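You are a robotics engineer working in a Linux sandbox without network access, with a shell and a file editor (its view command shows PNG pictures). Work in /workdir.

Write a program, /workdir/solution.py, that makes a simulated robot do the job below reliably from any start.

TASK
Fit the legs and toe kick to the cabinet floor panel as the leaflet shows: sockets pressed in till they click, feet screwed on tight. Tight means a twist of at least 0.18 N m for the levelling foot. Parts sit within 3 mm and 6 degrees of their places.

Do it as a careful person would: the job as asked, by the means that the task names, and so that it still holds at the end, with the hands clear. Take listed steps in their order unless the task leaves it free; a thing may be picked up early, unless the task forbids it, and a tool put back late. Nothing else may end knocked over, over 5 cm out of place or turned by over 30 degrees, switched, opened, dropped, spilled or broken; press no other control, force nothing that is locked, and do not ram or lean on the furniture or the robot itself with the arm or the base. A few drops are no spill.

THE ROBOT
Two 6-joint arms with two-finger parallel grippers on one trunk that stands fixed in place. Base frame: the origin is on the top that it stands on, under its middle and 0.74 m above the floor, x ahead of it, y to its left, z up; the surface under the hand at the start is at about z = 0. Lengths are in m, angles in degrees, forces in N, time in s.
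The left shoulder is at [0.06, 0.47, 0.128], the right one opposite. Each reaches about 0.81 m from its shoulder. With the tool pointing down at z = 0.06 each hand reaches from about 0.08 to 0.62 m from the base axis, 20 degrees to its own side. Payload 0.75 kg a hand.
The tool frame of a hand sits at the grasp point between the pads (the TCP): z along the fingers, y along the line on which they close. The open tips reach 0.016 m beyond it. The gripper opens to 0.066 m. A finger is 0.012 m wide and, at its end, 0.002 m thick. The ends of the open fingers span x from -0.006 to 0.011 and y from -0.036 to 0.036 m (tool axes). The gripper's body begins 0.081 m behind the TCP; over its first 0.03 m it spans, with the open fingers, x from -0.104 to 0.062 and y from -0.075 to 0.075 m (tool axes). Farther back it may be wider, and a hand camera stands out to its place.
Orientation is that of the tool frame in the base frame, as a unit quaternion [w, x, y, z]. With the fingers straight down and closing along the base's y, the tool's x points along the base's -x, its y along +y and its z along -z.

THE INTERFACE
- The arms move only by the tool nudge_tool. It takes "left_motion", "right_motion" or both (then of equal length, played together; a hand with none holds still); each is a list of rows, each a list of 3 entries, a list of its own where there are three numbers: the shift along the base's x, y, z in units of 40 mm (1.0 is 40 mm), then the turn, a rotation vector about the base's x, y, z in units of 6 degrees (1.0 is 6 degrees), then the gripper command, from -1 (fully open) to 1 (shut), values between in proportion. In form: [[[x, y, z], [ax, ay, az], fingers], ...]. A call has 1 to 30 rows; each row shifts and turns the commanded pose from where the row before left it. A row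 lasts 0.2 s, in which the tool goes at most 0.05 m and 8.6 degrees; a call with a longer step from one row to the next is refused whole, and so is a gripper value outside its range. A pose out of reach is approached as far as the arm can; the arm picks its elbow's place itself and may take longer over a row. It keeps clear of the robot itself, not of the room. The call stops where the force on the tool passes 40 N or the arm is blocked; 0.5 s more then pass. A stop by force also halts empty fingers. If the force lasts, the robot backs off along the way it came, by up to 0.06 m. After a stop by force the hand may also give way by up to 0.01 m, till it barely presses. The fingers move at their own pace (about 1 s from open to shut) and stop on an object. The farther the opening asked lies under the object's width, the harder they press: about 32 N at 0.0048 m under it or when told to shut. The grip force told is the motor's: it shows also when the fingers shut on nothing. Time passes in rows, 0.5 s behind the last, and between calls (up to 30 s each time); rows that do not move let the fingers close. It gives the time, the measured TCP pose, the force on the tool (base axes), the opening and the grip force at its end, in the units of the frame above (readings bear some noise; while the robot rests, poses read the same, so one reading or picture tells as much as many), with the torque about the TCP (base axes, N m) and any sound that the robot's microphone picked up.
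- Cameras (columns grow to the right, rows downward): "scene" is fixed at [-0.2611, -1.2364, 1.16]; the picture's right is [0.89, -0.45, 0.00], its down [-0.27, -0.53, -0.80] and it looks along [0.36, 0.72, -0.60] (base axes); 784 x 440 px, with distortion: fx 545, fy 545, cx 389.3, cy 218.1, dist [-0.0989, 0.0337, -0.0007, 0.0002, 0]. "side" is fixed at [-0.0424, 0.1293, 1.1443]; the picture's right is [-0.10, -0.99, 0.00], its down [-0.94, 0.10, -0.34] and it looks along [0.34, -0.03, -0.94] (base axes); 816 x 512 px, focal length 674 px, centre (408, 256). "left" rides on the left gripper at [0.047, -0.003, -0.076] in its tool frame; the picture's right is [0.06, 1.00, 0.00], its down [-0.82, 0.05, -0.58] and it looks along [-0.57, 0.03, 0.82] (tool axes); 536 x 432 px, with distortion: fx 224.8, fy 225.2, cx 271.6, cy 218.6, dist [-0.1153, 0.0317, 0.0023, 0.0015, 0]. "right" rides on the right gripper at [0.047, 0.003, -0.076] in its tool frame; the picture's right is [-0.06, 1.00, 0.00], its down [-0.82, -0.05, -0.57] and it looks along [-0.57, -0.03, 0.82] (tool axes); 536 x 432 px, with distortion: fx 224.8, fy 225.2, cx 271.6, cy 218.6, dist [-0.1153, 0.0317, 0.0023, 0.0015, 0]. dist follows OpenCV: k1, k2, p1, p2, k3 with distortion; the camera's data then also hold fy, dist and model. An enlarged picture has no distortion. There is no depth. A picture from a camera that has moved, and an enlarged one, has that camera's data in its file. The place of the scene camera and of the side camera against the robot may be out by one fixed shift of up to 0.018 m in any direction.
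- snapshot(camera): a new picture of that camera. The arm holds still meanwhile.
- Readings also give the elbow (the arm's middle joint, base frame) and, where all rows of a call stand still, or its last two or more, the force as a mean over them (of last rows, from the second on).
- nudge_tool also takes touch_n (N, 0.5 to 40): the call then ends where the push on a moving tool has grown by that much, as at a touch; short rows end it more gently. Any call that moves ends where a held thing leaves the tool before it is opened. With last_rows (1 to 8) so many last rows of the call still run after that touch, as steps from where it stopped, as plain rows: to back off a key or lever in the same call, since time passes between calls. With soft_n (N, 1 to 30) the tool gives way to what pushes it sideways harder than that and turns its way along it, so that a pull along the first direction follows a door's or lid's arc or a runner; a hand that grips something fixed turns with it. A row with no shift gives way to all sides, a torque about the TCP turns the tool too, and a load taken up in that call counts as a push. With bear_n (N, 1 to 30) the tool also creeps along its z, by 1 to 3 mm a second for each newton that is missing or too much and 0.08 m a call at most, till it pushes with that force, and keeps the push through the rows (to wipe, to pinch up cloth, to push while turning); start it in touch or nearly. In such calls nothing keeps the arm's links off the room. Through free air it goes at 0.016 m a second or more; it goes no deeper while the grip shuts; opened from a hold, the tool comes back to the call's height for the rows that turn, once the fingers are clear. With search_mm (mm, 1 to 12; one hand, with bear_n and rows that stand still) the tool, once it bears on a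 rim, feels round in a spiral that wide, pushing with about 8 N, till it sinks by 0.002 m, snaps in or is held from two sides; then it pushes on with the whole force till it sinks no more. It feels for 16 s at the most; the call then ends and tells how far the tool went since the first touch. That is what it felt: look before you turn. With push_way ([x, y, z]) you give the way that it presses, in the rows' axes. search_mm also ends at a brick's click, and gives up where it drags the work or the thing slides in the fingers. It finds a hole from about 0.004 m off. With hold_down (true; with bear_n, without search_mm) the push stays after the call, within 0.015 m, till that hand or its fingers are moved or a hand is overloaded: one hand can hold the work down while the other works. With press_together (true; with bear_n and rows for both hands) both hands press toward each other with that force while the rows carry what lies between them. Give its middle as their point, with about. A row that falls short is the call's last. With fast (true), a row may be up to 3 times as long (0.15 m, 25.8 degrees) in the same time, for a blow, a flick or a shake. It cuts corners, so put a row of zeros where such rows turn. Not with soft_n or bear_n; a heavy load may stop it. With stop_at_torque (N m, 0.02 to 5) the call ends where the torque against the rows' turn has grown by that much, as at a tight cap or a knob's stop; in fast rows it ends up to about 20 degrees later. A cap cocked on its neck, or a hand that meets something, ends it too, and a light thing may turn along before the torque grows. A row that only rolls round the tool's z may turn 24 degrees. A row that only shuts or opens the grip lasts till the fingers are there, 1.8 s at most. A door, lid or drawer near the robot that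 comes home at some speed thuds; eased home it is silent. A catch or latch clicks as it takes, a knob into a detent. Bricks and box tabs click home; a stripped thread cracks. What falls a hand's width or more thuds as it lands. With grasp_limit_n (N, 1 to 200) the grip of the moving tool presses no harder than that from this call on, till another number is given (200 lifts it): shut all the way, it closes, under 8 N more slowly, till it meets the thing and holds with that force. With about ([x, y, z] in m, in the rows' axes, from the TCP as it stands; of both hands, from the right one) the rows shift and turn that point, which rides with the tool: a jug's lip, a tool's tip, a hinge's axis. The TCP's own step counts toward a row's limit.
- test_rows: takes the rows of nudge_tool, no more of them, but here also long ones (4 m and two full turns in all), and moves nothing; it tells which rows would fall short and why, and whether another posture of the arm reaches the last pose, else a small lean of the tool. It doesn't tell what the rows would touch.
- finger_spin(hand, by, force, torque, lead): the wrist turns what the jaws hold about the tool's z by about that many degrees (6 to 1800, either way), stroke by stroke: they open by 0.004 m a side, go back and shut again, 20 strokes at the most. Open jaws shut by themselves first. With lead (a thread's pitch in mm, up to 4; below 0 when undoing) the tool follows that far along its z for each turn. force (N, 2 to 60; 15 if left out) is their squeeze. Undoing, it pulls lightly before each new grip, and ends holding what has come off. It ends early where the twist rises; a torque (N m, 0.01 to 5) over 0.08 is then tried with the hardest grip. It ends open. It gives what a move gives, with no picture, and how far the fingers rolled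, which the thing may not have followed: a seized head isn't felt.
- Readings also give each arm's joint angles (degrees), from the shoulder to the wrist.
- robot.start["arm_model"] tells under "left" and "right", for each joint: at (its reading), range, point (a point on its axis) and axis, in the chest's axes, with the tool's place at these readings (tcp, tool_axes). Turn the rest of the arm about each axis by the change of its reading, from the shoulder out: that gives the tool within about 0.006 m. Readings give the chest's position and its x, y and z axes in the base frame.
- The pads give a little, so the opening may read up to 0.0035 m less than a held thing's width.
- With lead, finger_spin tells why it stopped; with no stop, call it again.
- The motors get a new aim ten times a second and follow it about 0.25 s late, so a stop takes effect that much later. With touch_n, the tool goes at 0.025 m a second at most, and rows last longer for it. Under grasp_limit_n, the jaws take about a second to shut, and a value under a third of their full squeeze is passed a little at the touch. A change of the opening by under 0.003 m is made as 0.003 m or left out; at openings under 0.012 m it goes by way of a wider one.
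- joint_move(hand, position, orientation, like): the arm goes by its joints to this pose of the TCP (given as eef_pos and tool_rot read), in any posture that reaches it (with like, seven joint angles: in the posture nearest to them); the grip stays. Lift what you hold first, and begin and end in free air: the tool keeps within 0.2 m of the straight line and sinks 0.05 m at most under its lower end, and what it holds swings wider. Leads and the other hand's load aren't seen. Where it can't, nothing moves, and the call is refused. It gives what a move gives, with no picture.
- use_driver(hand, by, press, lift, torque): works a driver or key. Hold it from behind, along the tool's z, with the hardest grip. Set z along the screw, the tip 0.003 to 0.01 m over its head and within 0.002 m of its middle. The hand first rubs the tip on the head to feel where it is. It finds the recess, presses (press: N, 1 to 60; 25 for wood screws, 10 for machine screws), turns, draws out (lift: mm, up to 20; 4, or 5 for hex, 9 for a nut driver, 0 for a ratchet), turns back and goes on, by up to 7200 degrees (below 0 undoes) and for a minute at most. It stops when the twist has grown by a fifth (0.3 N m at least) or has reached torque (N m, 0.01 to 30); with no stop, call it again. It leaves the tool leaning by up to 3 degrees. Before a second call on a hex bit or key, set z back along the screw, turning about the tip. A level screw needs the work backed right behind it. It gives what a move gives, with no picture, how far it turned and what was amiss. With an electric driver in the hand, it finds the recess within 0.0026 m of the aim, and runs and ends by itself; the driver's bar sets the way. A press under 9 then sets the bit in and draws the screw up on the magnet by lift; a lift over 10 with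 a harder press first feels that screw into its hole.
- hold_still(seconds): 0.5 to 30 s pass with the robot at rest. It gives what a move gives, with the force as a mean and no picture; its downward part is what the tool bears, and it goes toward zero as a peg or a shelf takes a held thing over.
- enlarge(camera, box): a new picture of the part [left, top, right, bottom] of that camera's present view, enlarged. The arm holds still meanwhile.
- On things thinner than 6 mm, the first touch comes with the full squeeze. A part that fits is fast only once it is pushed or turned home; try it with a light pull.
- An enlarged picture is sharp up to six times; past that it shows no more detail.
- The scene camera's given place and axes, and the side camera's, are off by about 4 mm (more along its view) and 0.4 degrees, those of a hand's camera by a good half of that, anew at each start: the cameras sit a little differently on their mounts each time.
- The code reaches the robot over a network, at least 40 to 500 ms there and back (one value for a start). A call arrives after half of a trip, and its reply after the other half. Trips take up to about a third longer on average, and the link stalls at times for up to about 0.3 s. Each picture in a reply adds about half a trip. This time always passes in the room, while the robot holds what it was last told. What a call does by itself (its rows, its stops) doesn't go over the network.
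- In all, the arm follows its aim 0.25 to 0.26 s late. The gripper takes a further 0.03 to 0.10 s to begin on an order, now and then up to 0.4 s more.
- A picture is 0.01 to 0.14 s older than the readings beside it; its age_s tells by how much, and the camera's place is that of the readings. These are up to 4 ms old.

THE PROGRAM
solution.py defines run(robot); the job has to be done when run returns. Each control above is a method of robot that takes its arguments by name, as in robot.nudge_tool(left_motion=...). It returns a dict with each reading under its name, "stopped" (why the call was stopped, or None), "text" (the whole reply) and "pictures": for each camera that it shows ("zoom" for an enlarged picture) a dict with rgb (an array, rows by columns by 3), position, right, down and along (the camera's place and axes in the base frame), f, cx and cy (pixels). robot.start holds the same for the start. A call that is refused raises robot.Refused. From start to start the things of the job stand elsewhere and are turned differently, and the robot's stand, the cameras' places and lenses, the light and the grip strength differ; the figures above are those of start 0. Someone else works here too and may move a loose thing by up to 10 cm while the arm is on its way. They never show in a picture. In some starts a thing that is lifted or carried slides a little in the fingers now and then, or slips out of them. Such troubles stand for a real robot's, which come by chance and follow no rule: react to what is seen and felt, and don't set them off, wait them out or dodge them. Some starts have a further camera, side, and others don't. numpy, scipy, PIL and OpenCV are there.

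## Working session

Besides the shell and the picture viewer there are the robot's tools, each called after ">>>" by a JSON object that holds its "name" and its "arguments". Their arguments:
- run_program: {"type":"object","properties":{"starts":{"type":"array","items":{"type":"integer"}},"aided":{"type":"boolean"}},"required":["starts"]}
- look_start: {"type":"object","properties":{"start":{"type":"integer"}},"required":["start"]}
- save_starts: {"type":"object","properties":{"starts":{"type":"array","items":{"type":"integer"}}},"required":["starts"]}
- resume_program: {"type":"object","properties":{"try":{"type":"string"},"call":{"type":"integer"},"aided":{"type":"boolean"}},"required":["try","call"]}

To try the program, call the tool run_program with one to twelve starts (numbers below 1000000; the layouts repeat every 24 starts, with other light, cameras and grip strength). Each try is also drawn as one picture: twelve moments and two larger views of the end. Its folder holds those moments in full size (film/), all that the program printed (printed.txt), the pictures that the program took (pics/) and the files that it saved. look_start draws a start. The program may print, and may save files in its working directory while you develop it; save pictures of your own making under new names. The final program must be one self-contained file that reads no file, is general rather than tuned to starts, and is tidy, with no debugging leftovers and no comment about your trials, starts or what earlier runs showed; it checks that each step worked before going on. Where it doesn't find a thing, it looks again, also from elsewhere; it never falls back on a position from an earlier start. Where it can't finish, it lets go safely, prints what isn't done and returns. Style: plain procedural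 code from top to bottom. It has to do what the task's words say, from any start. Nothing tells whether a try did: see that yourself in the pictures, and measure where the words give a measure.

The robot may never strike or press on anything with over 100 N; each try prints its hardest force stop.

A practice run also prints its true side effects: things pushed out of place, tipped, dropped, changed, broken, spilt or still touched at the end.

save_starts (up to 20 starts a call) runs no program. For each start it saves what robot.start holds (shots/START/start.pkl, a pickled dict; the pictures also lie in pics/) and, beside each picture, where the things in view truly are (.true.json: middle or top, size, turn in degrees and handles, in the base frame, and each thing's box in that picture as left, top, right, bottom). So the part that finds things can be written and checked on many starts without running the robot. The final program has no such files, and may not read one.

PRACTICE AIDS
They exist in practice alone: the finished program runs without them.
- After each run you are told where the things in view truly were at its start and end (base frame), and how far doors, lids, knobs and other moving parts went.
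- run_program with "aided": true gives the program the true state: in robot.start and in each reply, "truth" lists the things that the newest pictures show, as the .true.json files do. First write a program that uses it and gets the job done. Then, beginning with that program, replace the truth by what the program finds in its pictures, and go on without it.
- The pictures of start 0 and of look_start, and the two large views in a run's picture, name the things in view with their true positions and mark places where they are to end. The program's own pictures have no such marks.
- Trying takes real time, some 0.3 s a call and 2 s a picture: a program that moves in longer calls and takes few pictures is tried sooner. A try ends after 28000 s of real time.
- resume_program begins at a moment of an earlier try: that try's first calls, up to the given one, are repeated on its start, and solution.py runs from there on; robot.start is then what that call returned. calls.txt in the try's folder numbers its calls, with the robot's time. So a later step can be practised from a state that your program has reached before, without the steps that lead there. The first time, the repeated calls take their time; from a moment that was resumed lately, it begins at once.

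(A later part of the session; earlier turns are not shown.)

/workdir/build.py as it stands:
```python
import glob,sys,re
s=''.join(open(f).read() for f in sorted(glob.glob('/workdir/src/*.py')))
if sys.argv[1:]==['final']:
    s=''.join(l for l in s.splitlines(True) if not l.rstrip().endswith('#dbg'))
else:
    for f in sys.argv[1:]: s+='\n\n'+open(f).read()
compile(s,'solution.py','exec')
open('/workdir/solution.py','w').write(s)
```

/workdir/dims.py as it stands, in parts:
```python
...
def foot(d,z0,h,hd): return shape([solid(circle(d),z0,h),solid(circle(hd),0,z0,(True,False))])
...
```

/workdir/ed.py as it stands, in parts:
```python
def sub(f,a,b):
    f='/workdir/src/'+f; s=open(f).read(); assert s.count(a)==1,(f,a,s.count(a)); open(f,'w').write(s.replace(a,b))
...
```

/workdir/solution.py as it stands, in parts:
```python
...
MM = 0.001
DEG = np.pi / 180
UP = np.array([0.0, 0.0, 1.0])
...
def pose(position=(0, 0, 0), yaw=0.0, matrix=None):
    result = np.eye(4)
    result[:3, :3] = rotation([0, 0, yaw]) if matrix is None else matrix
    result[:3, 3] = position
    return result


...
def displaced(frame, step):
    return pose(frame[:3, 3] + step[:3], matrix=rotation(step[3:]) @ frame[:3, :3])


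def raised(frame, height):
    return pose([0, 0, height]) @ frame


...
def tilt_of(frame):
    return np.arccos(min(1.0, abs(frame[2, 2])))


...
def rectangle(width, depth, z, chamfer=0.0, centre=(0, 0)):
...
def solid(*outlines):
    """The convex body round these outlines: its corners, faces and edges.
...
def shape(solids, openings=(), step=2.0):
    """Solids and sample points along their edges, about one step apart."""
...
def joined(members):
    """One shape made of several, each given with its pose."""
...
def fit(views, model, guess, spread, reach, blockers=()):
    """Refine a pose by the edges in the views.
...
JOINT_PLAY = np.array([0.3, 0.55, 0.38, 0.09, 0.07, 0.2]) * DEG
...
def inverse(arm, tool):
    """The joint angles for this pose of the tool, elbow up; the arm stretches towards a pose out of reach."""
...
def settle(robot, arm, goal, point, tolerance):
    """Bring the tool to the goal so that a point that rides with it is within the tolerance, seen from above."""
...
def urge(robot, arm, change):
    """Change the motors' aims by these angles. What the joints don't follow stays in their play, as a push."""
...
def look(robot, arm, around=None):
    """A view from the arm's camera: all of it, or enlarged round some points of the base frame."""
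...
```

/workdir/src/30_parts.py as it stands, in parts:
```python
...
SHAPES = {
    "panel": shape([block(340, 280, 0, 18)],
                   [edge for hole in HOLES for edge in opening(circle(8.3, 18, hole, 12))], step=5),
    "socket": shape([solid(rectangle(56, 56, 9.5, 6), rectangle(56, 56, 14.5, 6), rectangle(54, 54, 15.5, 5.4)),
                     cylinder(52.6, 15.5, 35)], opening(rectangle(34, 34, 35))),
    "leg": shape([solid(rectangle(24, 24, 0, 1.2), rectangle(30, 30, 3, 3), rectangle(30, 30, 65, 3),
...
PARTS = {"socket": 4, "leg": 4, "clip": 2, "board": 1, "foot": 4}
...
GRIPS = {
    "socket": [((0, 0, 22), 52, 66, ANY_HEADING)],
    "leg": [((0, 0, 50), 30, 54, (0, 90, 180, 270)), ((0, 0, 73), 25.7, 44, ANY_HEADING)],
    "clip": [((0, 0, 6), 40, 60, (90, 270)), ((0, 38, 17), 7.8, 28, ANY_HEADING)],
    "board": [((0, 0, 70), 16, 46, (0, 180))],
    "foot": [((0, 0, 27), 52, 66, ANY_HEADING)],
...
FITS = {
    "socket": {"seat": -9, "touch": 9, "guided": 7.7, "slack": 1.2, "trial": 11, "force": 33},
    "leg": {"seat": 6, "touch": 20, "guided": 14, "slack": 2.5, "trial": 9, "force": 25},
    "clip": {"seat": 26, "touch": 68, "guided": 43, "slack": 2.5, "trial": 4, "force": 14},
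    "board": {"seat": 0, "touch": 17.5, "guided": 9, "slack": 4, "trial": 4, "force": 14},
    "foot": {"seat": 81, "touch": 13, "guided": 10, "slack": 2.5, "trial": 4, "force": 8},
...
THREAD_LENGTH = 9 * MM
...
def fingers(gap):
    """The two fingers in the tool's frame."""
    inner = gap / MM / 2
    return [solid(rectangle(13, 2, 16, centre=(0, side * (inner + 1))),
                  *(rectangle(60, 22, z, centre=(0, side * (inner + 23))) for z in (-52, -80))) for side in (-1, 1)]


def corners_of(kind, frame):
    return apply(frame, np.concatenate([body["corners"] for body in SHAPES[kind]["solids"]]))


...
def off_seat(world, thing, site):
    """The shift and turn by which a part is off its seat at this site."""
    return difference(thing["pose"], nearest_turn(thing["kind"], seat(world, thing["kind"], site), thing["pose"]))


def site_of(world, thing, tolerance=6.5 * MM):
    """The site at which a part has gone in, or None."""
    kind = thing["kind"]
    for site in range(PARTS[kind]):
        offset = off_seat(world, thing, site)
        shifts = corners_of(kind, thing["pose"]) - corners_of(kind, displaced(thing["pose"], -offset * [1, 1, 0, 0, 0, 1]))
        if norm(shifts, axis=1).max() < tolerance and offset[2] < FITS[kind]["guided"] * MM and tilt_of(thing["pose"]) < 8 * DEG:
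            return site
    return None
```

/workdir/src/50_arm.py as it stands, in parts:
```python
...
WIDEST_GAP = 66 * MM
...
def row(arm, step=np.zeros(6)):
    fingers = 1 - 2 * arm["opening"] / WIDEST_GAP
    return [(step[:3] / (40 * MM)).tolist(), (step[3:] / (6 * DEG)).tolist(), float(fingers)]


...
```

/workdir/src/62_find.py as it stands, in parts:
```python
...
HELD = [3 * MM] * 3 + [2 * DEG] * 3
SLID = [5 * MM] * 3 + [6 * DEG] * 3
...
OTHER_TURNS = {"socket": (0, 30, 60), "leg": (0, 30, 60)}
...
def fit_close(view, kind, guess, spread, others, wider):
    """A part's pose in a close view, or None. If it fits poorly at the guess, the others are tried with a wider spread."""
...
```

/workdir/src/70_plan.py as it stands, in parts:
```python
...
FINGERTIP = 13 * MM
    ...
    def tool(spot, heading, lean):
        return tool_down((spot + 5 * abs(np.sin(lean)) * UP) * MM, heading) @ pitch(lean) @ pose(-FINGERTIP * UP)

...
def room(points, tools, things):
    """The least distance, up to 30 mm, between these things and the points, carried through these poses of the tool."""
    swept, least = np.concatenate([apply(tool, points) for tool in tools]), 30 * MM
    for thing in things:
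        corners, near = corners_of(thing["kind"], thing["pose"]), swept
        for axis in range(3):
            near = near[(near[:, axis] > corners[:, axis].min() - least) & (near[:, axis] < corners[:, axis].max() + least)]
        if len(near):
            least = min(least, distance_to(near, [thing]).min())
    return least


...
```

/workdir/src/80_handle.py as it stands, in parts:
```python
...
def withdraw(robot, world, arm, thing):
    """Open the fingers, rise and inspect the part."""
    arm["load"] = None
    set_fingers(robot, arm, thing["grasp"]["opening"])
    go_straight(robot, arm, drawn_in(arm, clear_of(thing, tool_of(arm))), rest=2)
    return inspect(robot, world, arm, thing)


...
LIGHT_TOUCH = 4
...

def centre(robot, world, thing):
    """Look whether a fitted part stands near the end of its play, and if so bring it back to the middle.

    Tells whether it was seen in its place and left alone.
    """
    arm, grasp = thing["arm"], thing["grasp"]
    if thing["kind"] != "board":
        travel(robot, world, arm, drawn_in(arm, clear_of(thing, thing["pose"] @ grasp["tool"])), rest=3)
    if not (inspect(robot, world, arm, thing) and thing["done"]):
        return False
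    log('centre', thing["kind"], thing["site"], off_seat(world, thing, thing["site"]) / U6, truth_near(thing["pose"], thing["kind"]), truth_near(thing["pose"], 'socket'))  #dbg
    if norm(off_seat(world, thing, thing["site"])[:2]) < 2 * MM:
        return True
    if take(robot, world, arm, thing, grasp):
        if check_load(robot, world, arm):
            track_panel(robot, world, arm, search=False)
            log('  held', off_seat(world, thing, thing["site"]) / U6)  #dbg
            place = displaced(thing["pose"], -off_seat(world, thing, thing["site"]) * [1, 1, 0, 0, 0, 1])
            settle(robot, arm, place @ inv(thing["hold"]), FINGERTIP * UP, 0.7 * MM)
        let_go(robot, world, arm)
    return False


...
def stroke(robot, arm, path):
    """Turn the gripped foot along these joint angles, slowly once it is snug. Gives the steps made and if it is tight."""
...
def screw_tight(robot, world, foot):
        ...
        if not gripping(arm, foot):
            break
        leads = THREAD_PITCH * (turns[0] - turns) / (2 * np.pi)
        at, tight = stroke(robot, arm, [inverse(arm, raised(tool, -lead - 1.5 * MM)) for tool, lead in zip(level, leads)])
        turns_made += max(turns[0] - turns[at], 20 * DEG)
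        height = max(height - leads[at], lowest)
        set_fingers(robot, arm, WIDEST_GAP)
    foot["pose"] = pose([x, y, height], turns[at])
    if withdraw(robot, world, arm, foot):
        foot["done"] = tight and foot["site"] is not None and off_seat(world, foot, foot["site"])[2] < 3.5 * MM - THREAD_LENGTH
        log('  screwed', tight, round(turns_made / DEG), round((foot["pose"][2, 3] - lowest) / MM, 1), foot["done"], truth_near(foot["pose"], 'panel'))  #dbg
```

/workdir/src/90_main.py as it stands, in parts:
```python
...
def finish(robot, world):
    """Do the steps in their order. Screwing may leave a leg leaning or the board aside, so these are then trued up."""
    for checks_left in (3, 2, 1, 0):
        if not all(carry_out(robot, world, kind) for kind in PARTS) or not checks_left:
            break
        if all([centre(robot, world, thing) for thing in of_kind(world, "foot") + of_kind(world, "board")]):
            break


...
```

```bash
cd /workdir; grep -vE 'checkpoint|panel' runs/036_start76/log.txt | cut -c1-200 | sed 's/  */ /g'; echo "034_start80 729" > resume.txt
```

```text
[704 1339] left foot 0.63 [ 0.51 4.68 0.99 -0.07 -0.02 0. ] 0.53 ([0.169, -0.017, 0.109], 122.0, 3, [0.089, 0.129])
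[705 1339] centre foot 0 [ 0.04 4.26 -8.32 -0.03 -0.04 -0. ] ([0.169, -0.017, 0.109], 122.0, 3, [0.089, 0.129]) ([0.169, -0.021, 0.027], -3.0, 0, [0.009, 0.044])
[707 1342] seen foot 0.6 [ 0.13 0.17 0.74 -0.06 -0.03 0. ] 0.6 ([0.169, -0.017, 0.109], 122.0, 3, [0.089, 0.129])
[708 1344] settle [-3.7 -0.93 4.96] [-0.61 -0.09 -0.35] [ 0.3 -0.55 0.38 -0. -0.07 0.2 ]
[709 1345] settle [ 0.01 -0.3 1.41] [-0. -0.05 0.03] [ 0.3 -0.52 0.07 0.04 0.07 0.2 ]
[710 1347] gap 51.0 [-0.29 0.8 -1.18 -0.04 0.05 0.05]
[711 1347] load foot 0.66 [ 1.22 0.22 0.02 -1.18 0.53 -0. ] 0.66 ([0.169, -0.016, 0.109], 122.0, 3, [0.089, 0.129])
[712 1347] held [-0.23 4.38 -7.15 -1.3 0.48 0. ]
[712 1347] settle [ 0.23 -4.38 0. ] [-0. 0. -0.] [ 0.3 -0.52 0.07 0.04 0.07 0.2 ]
[713 1349] settle [-1.3 -2.85 -0.51] [-0.53 -0.07 -0.01] [ 0.3 0.55 -0.38 0.09 -0.07 0.2 ]
[714 1351] settle [-1.74 -0.81 -0.11] [-0.1 0.02 -0.01] [ 0.3 0.43 -0.26 0.09 -0.07 -0.2 ]
[715 1352] settle [-1.84 -0.21 -0.13] [ 0.11 -0.14 -0.01] [ 0.3 0.44 -0.27 0.09 -0. -0.16]
[716 1353] settle [-2.1 0.2 -0.3] [ 0.23 -0.32 0.17] [ 0.3 0.4 -0.18 0.09 0.07 0.04]
[717 1354] settle [-2.65 -0.02 -0.36] [ 0.31 -0.73 -0.22] [ 0.3 0.42 -0.19 0.09 0.07 0.2 ]
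[721 1358] left foot 0.72 [-3.87 -0.06 -1.66 -0.01 -0.09 0. ] 0.49 ([0.167, -0.02, 0.108], 122.0, 1, [0.09, 0.127])
[725 1369] left foot 0.71 [ 0.24 0.02 -0.36 -0.19 -0.13 -0. ] 0.71 ([0.419, -0.033, 0.108], -150.0, 0, [0.09, 0.126])
[726 1369] centre foot 1 [ 0.19 0.89 -8.81 0.03 -0. 0. ] ([0.419, -0.033, 0.108], -150.0, 0, [0.09, 0.126]) ([0.418, -0.033, 0.027], -93.0, 0, [0.009, 0.044])
[728 1373] left foot 0.71 [ 0.01 -0.03 0.73 -0.16 -0.09 -0. ] 0.71 ([0.413, -0.143, 0.108], -63.0, 0, [0.09, 0.126])
[729 1373] centre foot 3 [-0.64 0.49 -8.4 0. 0.02 0. ] ([0.413, -0.143, 0.108], -63.0, 0, [0.09, 0.126]) ([0.413, -0.143, 0.027], -3.0, 0, [0.009, 0.044])
[731 1378] left foot 0.7 [-0.46 -0.37 -0.02 0.1 -0.13 -0. ] 0.7 ([0.163, -0.131, 0.108], 170.0, 0, [0.09, 0.127])
[732 1378] centre foot 2 [-0.4 0.53 -8.71 -0.03 0.11 0. ] ([0.163, -0.131, 0.108], 170.0, 0, [0.09, 0.127]) ([0.163, -0.131, 0.027], 177.0, 0, [0.009, 0.044])
[735 1389] across 1.31 [ 0.01 1.01 0.07 0.48 -0.08 0.23] [1.04 1.03 1.05 1.15 1.31 1.15 1.03 1.01 1.01] ([0.295, 0.022, 0.064], -3.0, 0, [0.018, 0.11])
[736 1389] centre board 0 [-0.51 0.84 -0.94 -0.05 -0.04 -0.01] ([0.295, 0.022, 0.064], -3.0, 0, [0.018, 0.11]) ([0.169, -0.021, 0.027], -3.0, 0, [0.009, 0.044])
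[738 1393] left foot 0.7 [ 0.36 -0.63 -0.11 -0.1 -0.54 0. ] 0.7 ([0.167, -0.02, 0.108], 122.0, 1, [0.09, 0.127])
[739 1393] centre foot 0 [-1.31 -0.13 -9.08 -0.04 -0. 0. ] ([0.167, -0.02, 0.108], 122.0, 1, [0.09, 0.127]) ([0.169, -0.021, 0.027], -3.0, 0, [0.009, 0.044])
[742 1404] left foot 0.7 [ 0.02 -0.59 0.02 -0.21 -0.08 0. ] 0.7 ([0.419, -0.033, 0.108], -150.0, 0, [0.09, 0.126])
[743 1404] centre foot 1 [ 0.23 0.73 -8.8 0.04 0.07 0. ] ([0.419, -0.033, 0.108], -150.0, 0, [0.09, 0.126]) ([0.418, -0.033, 0.027], -93.0, 0, [0.009, 0.044])
[745 1407] left foot 0.7 [-0.05 -0.08 -0.28 -0.07 -0.11 0. ] 0.7 ([0.413, -0.143, 0.108], -63.0, 0, [0.09, 0.126])
[746 1407] centre foot 3 [-0.59 0.63 -8.49 0.02 0.02 -0. ] ([0.413, -0.143, 0.108], -63.0, 0, [0.09, 0.126]) ([0.413, -0.143, 0.027], -3.0, 0, [0.009, 0.044])
[748 1412] left foot 0.73 [-0.06 -0.16 -0.77 0.17 -0.15 0. ] 0.73 ([0.163, -0.131, 0.108], 170.0, 0, [0.09, 0.127])
[749 1412] centre foot 2 [-0.36 0.62 -9.14 -0.01 0.09 -0. ] ([0.163, -0.131, 0.108], 170.0, 0, [0.09, 0.127]) ([0.163, -0.131, 0.027], 177.0, 0, [0.009, 0.044])
[752 1423] across 1.27 [-0.74 1.08 0.56 0.44 -0.06 0.05] [1. 0.99 1.01 1.26 1.27 1.02 0.98 0.96 0.95] ([0.295, 0.022, 0.064], -3.0, 0, [0.018, 0.11])
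[753 1423] centre board 0 [-0.53 0.82 -0.71 -0.04 -0. -0.04] ([0.295, 0.022, 0.064], -3.0, 0, [0.018, 0.11]) ([0.169, -0.021, 0.027], -3.0, 0, [0.009, 0.044])
[756 1431] END [np.int64(4), np.int64(4), np.int64(2), np.int64(1), np.int64(4)]
```

>>> {"name": "resume_program", "arguments": {"try": "034_start80", "call": 729, "aided": true}}

```text
start 80: the program ran to its end; ended at 1443 s after 54 calls; force stops 0; side effects: none; picture: runs/037_start80/film.png
truly, at the start (base frame, m): cabinet floor panel middle [0.336, 0.059, 0.009], turned -91.0 degrees; square leg middle [0.099, -0.021, 0.044], turned -92.0 degrees; square leg middle [0.16, -0.235, 0.044], turned -109.0 degrees; square leg middle [0.284, -0.192, 0.044], turned 88.0 degrees; square leg middle [0.429, -0.203, 0.044], turned 90.0 degrees; toe kick clip middle [0.46, 0.302, 0.015], turned -126.0 degrees; toe kick clip middle [0.504, 0.423, 0.015], turned 41.0 degrees; toe kick board middle [0.421, 0.56, 0.046], turned 168.0 degrees; leg socket middle [0.105, 0.127, 0.018], turned 60.0 degrees; levelling foot middle [0.606, -0.294, 0.018], turned 88.0 degrees; leg socket middle [0.317, 0.399, 0.018], turned -52.0 degrees; levelling foot middle [0.534, -0.148, 0.018], turned -24.0 degrees; leg socket middle [0.315, 0.282, 0.018], turned -85.0 degrees; levelling foot middle [0.301, -0.326, 0.018], turned 141.0 degrees; leg socket middle [0.104, 0.226, 0.018], turned 19.0 degrees; levelling foot middle [0.284, -0.432, 0.018], turned -165.0 degrees
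truly, at the end (base frame, m): cabinet floor panel middle [0.337, 0.059, 0.009], turned -91.0 degrees; square leg middle [0.351, 0.183, 0.068], turned -92.0 degrees; square leg middle [0.237, -0.064, 0.068], turned -92.0 degrees; square leg middle [0.347, -0.067, 0.068], turned 88.0 degrees; square leg middle [0.241, 0.185, 0.068], turned 88.0 degrees; toe kick clip middle [0.363, 0.182, 0.059], turned -93.0 degrees; toe kick clip middle [0.36, -0.068, 0.059], turned -92.0 degrees; toe kick board middle [0.396, 0.056, 0.064], turned -91.0 degrees; leg socket middle [0.241, 0.185, 0.027], turned 89.0 degrees; levelling foot middle [0.351, 0.183, 0.108], turned 134.0 degrees; leg socket middle [0.347, -0.066, 0.027], turned -91.0 degrees; levelling foot middle [0.241, 0.185, 0.108], turned 18.0 degrees; leg socket middle [0.351, 0.184, 0.027], turned -91.0 degrees; levelling foot middle [0.347, -0.067, 0.108], turned 142.0 degrees; leg socket middle [0.237, -0.064, 0.027], turned -1.0 degrees; levelling foot middle [0.237, -0.064, 0.108], turned -75.0 degrees
```

```bash
cd /workdir; grep -vE 'checkpoint|panel' runs/037_start80/log.txt | cut -c1-200 | sed 's/  */ /g'
```

```text
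[732 1360] left foot 0.64 [-2.34 0.36 0.67 -0.01 -0.21 -0. ] 0.64 ([0.237, -0.064, 0.108], -75.0, 0, [0.09, 0.127])
[733 1360] centre foot 3 [ -0.18 0.74 -10.07 0. 0.05 0. ] ([0.237, -0.064, 0.108], -75.0, 0, [0.09, 0.127]) ([0.237, -0.064, 0.027], -1.0, 0, [0.009, 0.044])
[735 1363] left foot 0.62 [ 1.53 -0.01 -0.84 0.01 0.48 -0. ] 0.62 ([0.348, -0.067, 0.109], 142.0, 1, [0.09, 0.127])
[736 1363] centre foot 1 [ 0.3 0. -8.52 0.01 -0.09 0. ] ([0.348, -0.067, 0.109], 142.0, 1, [0.09, 0.127]) ([0.347, -0.066, 0.027], -91.0, 0, [0.009, 0.044])
[739 1372] left foot 0.7 [-0.3 0.7 0.41 -0.01 -0.21 -0. ] 0.7 ([0.241, 0.185, 0.108], 18.0, 0, [0.09, 0.126])
[740 1372] centre foot 2 [ 0.02 -0.04 -9.51 0.01 -0.02 -0. ] ([0.241, 0.185, 0.108], 18.0, 0, [0.09, 0.126]) ([0.241, 0.185, 0.027], 89.0, 0, [0.009, 0.044])
[742 1376] left foot 0.68 [ 0.72 -0.21 -0.63 0.1 0.05 -0. ] 0.68 ([0.352, 0.183, 0.108], 134.0, 0, [0.09, 0.127])
[743 1376] centre foot 0 [ 0.47 -0.25 -8.44 -0.03 -0.02 -0. ] ([0.352, 0.183, 0.108], 134.0, 0, [0.09, 0.127]) ([0.351, 0.184, 0.027], -91.0, 0, [0.009, 0.044])
[745 1380] across 1.33 [ 1.47 2.51 -0.85 0.2 0.16 0.06] [1.25 1.06 1.02 1.2 1.33 1.3 1.26 1.24 1.25] ([0.398, 0.056, 0.064], -91.0, 0, [0.018, 0.11])
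[746 1380] centre board 0 [ 1.79 -1.27 -1.13 -0.03 -0.02 -0.21] ([0.398, 0.056, 0.064], -91.0, 0, [0.018, 0.11]) ([0.351, 0.184, 0.027], -91.0, 0, [0.009, 0.044])
[748 1383] across 1.34 [-0.19 0.35 -0.41 0.17 0.03 -0.07] [1.29 1.03 1.02 1.34 1.33 1.32 1.28 1.3 1.29] ([0.398, 0.056, 0.064], -91.0, 0, [0.018, 0.11])
[750 1388] seen board 0.65 [-1.18 2.09 0.29 0.01 -0.02 -0.07] 0.65 ([0.398, 0.056, 0.064], -91.0, 0, [0.018, 0.11])
[751 1390] settle [0.02 1.56 2.66] [-0.36 0.05 0.26] [ 0.08 0.55 0.38 0.09 -0.07 -0.17]
[752 1392] settle [0.35 0.97 4.55] [-0.57 -0.01 -0.22] [-0.3 -0.55 0.38 0.09 -0.07 -0.2 ]
[753 1393] settle [-0.09 -0.09 0.04] [-0.16 0.12 -0.3 ] [-0.3 -0.55 0.38 0.09 -0.07 -0.2 ]
[754 1394] gap 15.5 [-0.56 0.77 0.23 0.09 0.38 0.27]
[755 1394] load board 0.65 [ 0.42 -1.19 -0.49 0.63 0.1 -0.15] 0.65 ([0.398, 0.056, 0.064], -91.0, 1, [0.018, 0.111])
[756 1394] held [ 1.73 1.65 -1.1 0.48 0.23 -0.39]
[756 1394] settle [-1.75 -1.66 -0. ] [ 0. -0. 0.39] [-0.3 -0.55 0.38 0.09 -0.07 -0.2 ]
[757 1396] settle [-1.03 0.36 0. ] [ 0.18 -0.23 0.06] [-0.3 -0.55 0.38 0.09 -0.07 0.16]
[758 1398] settle [-0.4 0.37 -0.02] [ 0.43 -0.14 -0.05] [-0.3 -0.15 -0.35 0.09 0.07 0.15]
[762 1405] across 1.32 [0.05 0.92 0.53 0.22 0.09 0.12] [1.25 1.04 1. 1.21 1.32 1.21 1. 1.24 1.23] ([0.396, 0.056, 0.064], -91.0, 0, [0.018, 0.11])
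[766 1415] left foot 0.65 [-1.31 0.02 0.9 -0.08 -0.13 -0. ] 0.65 ([0.237, -0.064, 0.108], -75.0, 0, [0.09, 0.127])
[767 1415] centre foot 3 [-0.25 0.63 -9.78 0.04 0.03 -0. ] ([0.237, -0.064, 0.108], -75.0, 0, [0.09, 0.127]) ([0.237, -0.064, 0.027], -1.0, 0, [0.009, 0.044])
[769 1419] left foot 0.55 [-0.21 0.04 -0.63 0.09 -0.2 -0. ] 0.55 ([0.347, -0.067, 0.108], 142.0, 0, [0.09, 0.126])
[770 1419] centre foot 1 [ 0.12 0.02 -8.61 0.06 0.09 0. ] ([0.347, -0.067, 0.108], 142.0, 0, [0.09, 0.126]) ([0.347, -0.066, 0.027], -91.0, 0, [0.009, 0.044])
[773 1428] left foot 0.69 [ 0.94 0.66 1.35 -0.01 -0.1 0. ] 0.69 ([0.241, 0.185, 0.108], 18.0, 0, [0.09, 0.126])
[774 1428] centre foot 2 [ 0.09 -0.1 -9.22 0. 0.04 -0. ] ([0.241, 0.185, 0.108], 18.0, 0, [0.09, 0.126]) ([0.241, 0.185, 0.027], 89.0, 0, [0.009, 0.044])
[776 1431] left foot 0.75 [ 0.01 0.13 -0.67 0.04 -0.21 0. ] 0.75 ([0.351, 0.183, 0.108], 134.0, 0, [0.09, 0.126])
[777 1431] centre foot 0 [ 0.35 -0.17 -7.8 0.04 -0.04 0. ] ([0.351, 0.183, 0.108], 134.0, 0, [0.09, 0.126]) ([0.351, 0.184, 0.027], -91.0, 0, [0.009, 0.044])
[779 1435] across 1.31 [-0.07 0.58 0.86 0.14 0.15 0.15] [0.99 0.97 1.03 1.27 1.31 1.18 1.28 1.27 1.24] ([0.396, 0.056, 0.064], -91.0, 0, [0.018, 0.11])
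[780 1435] centre board 0 [ 0.64 -1.08 -1.51 -0.08 0.24 0.13] ([0.396, 0.056, 0.064], -91.0, 0, [0.018, 0.11]) ([0.351, 0.184, 0.027], -91.0, 0, [0.009, 0.044])
[783 1442] END [np.int64(4), np.int64(4), np.int64(2), np.int64(1), np.int64(4)]
```

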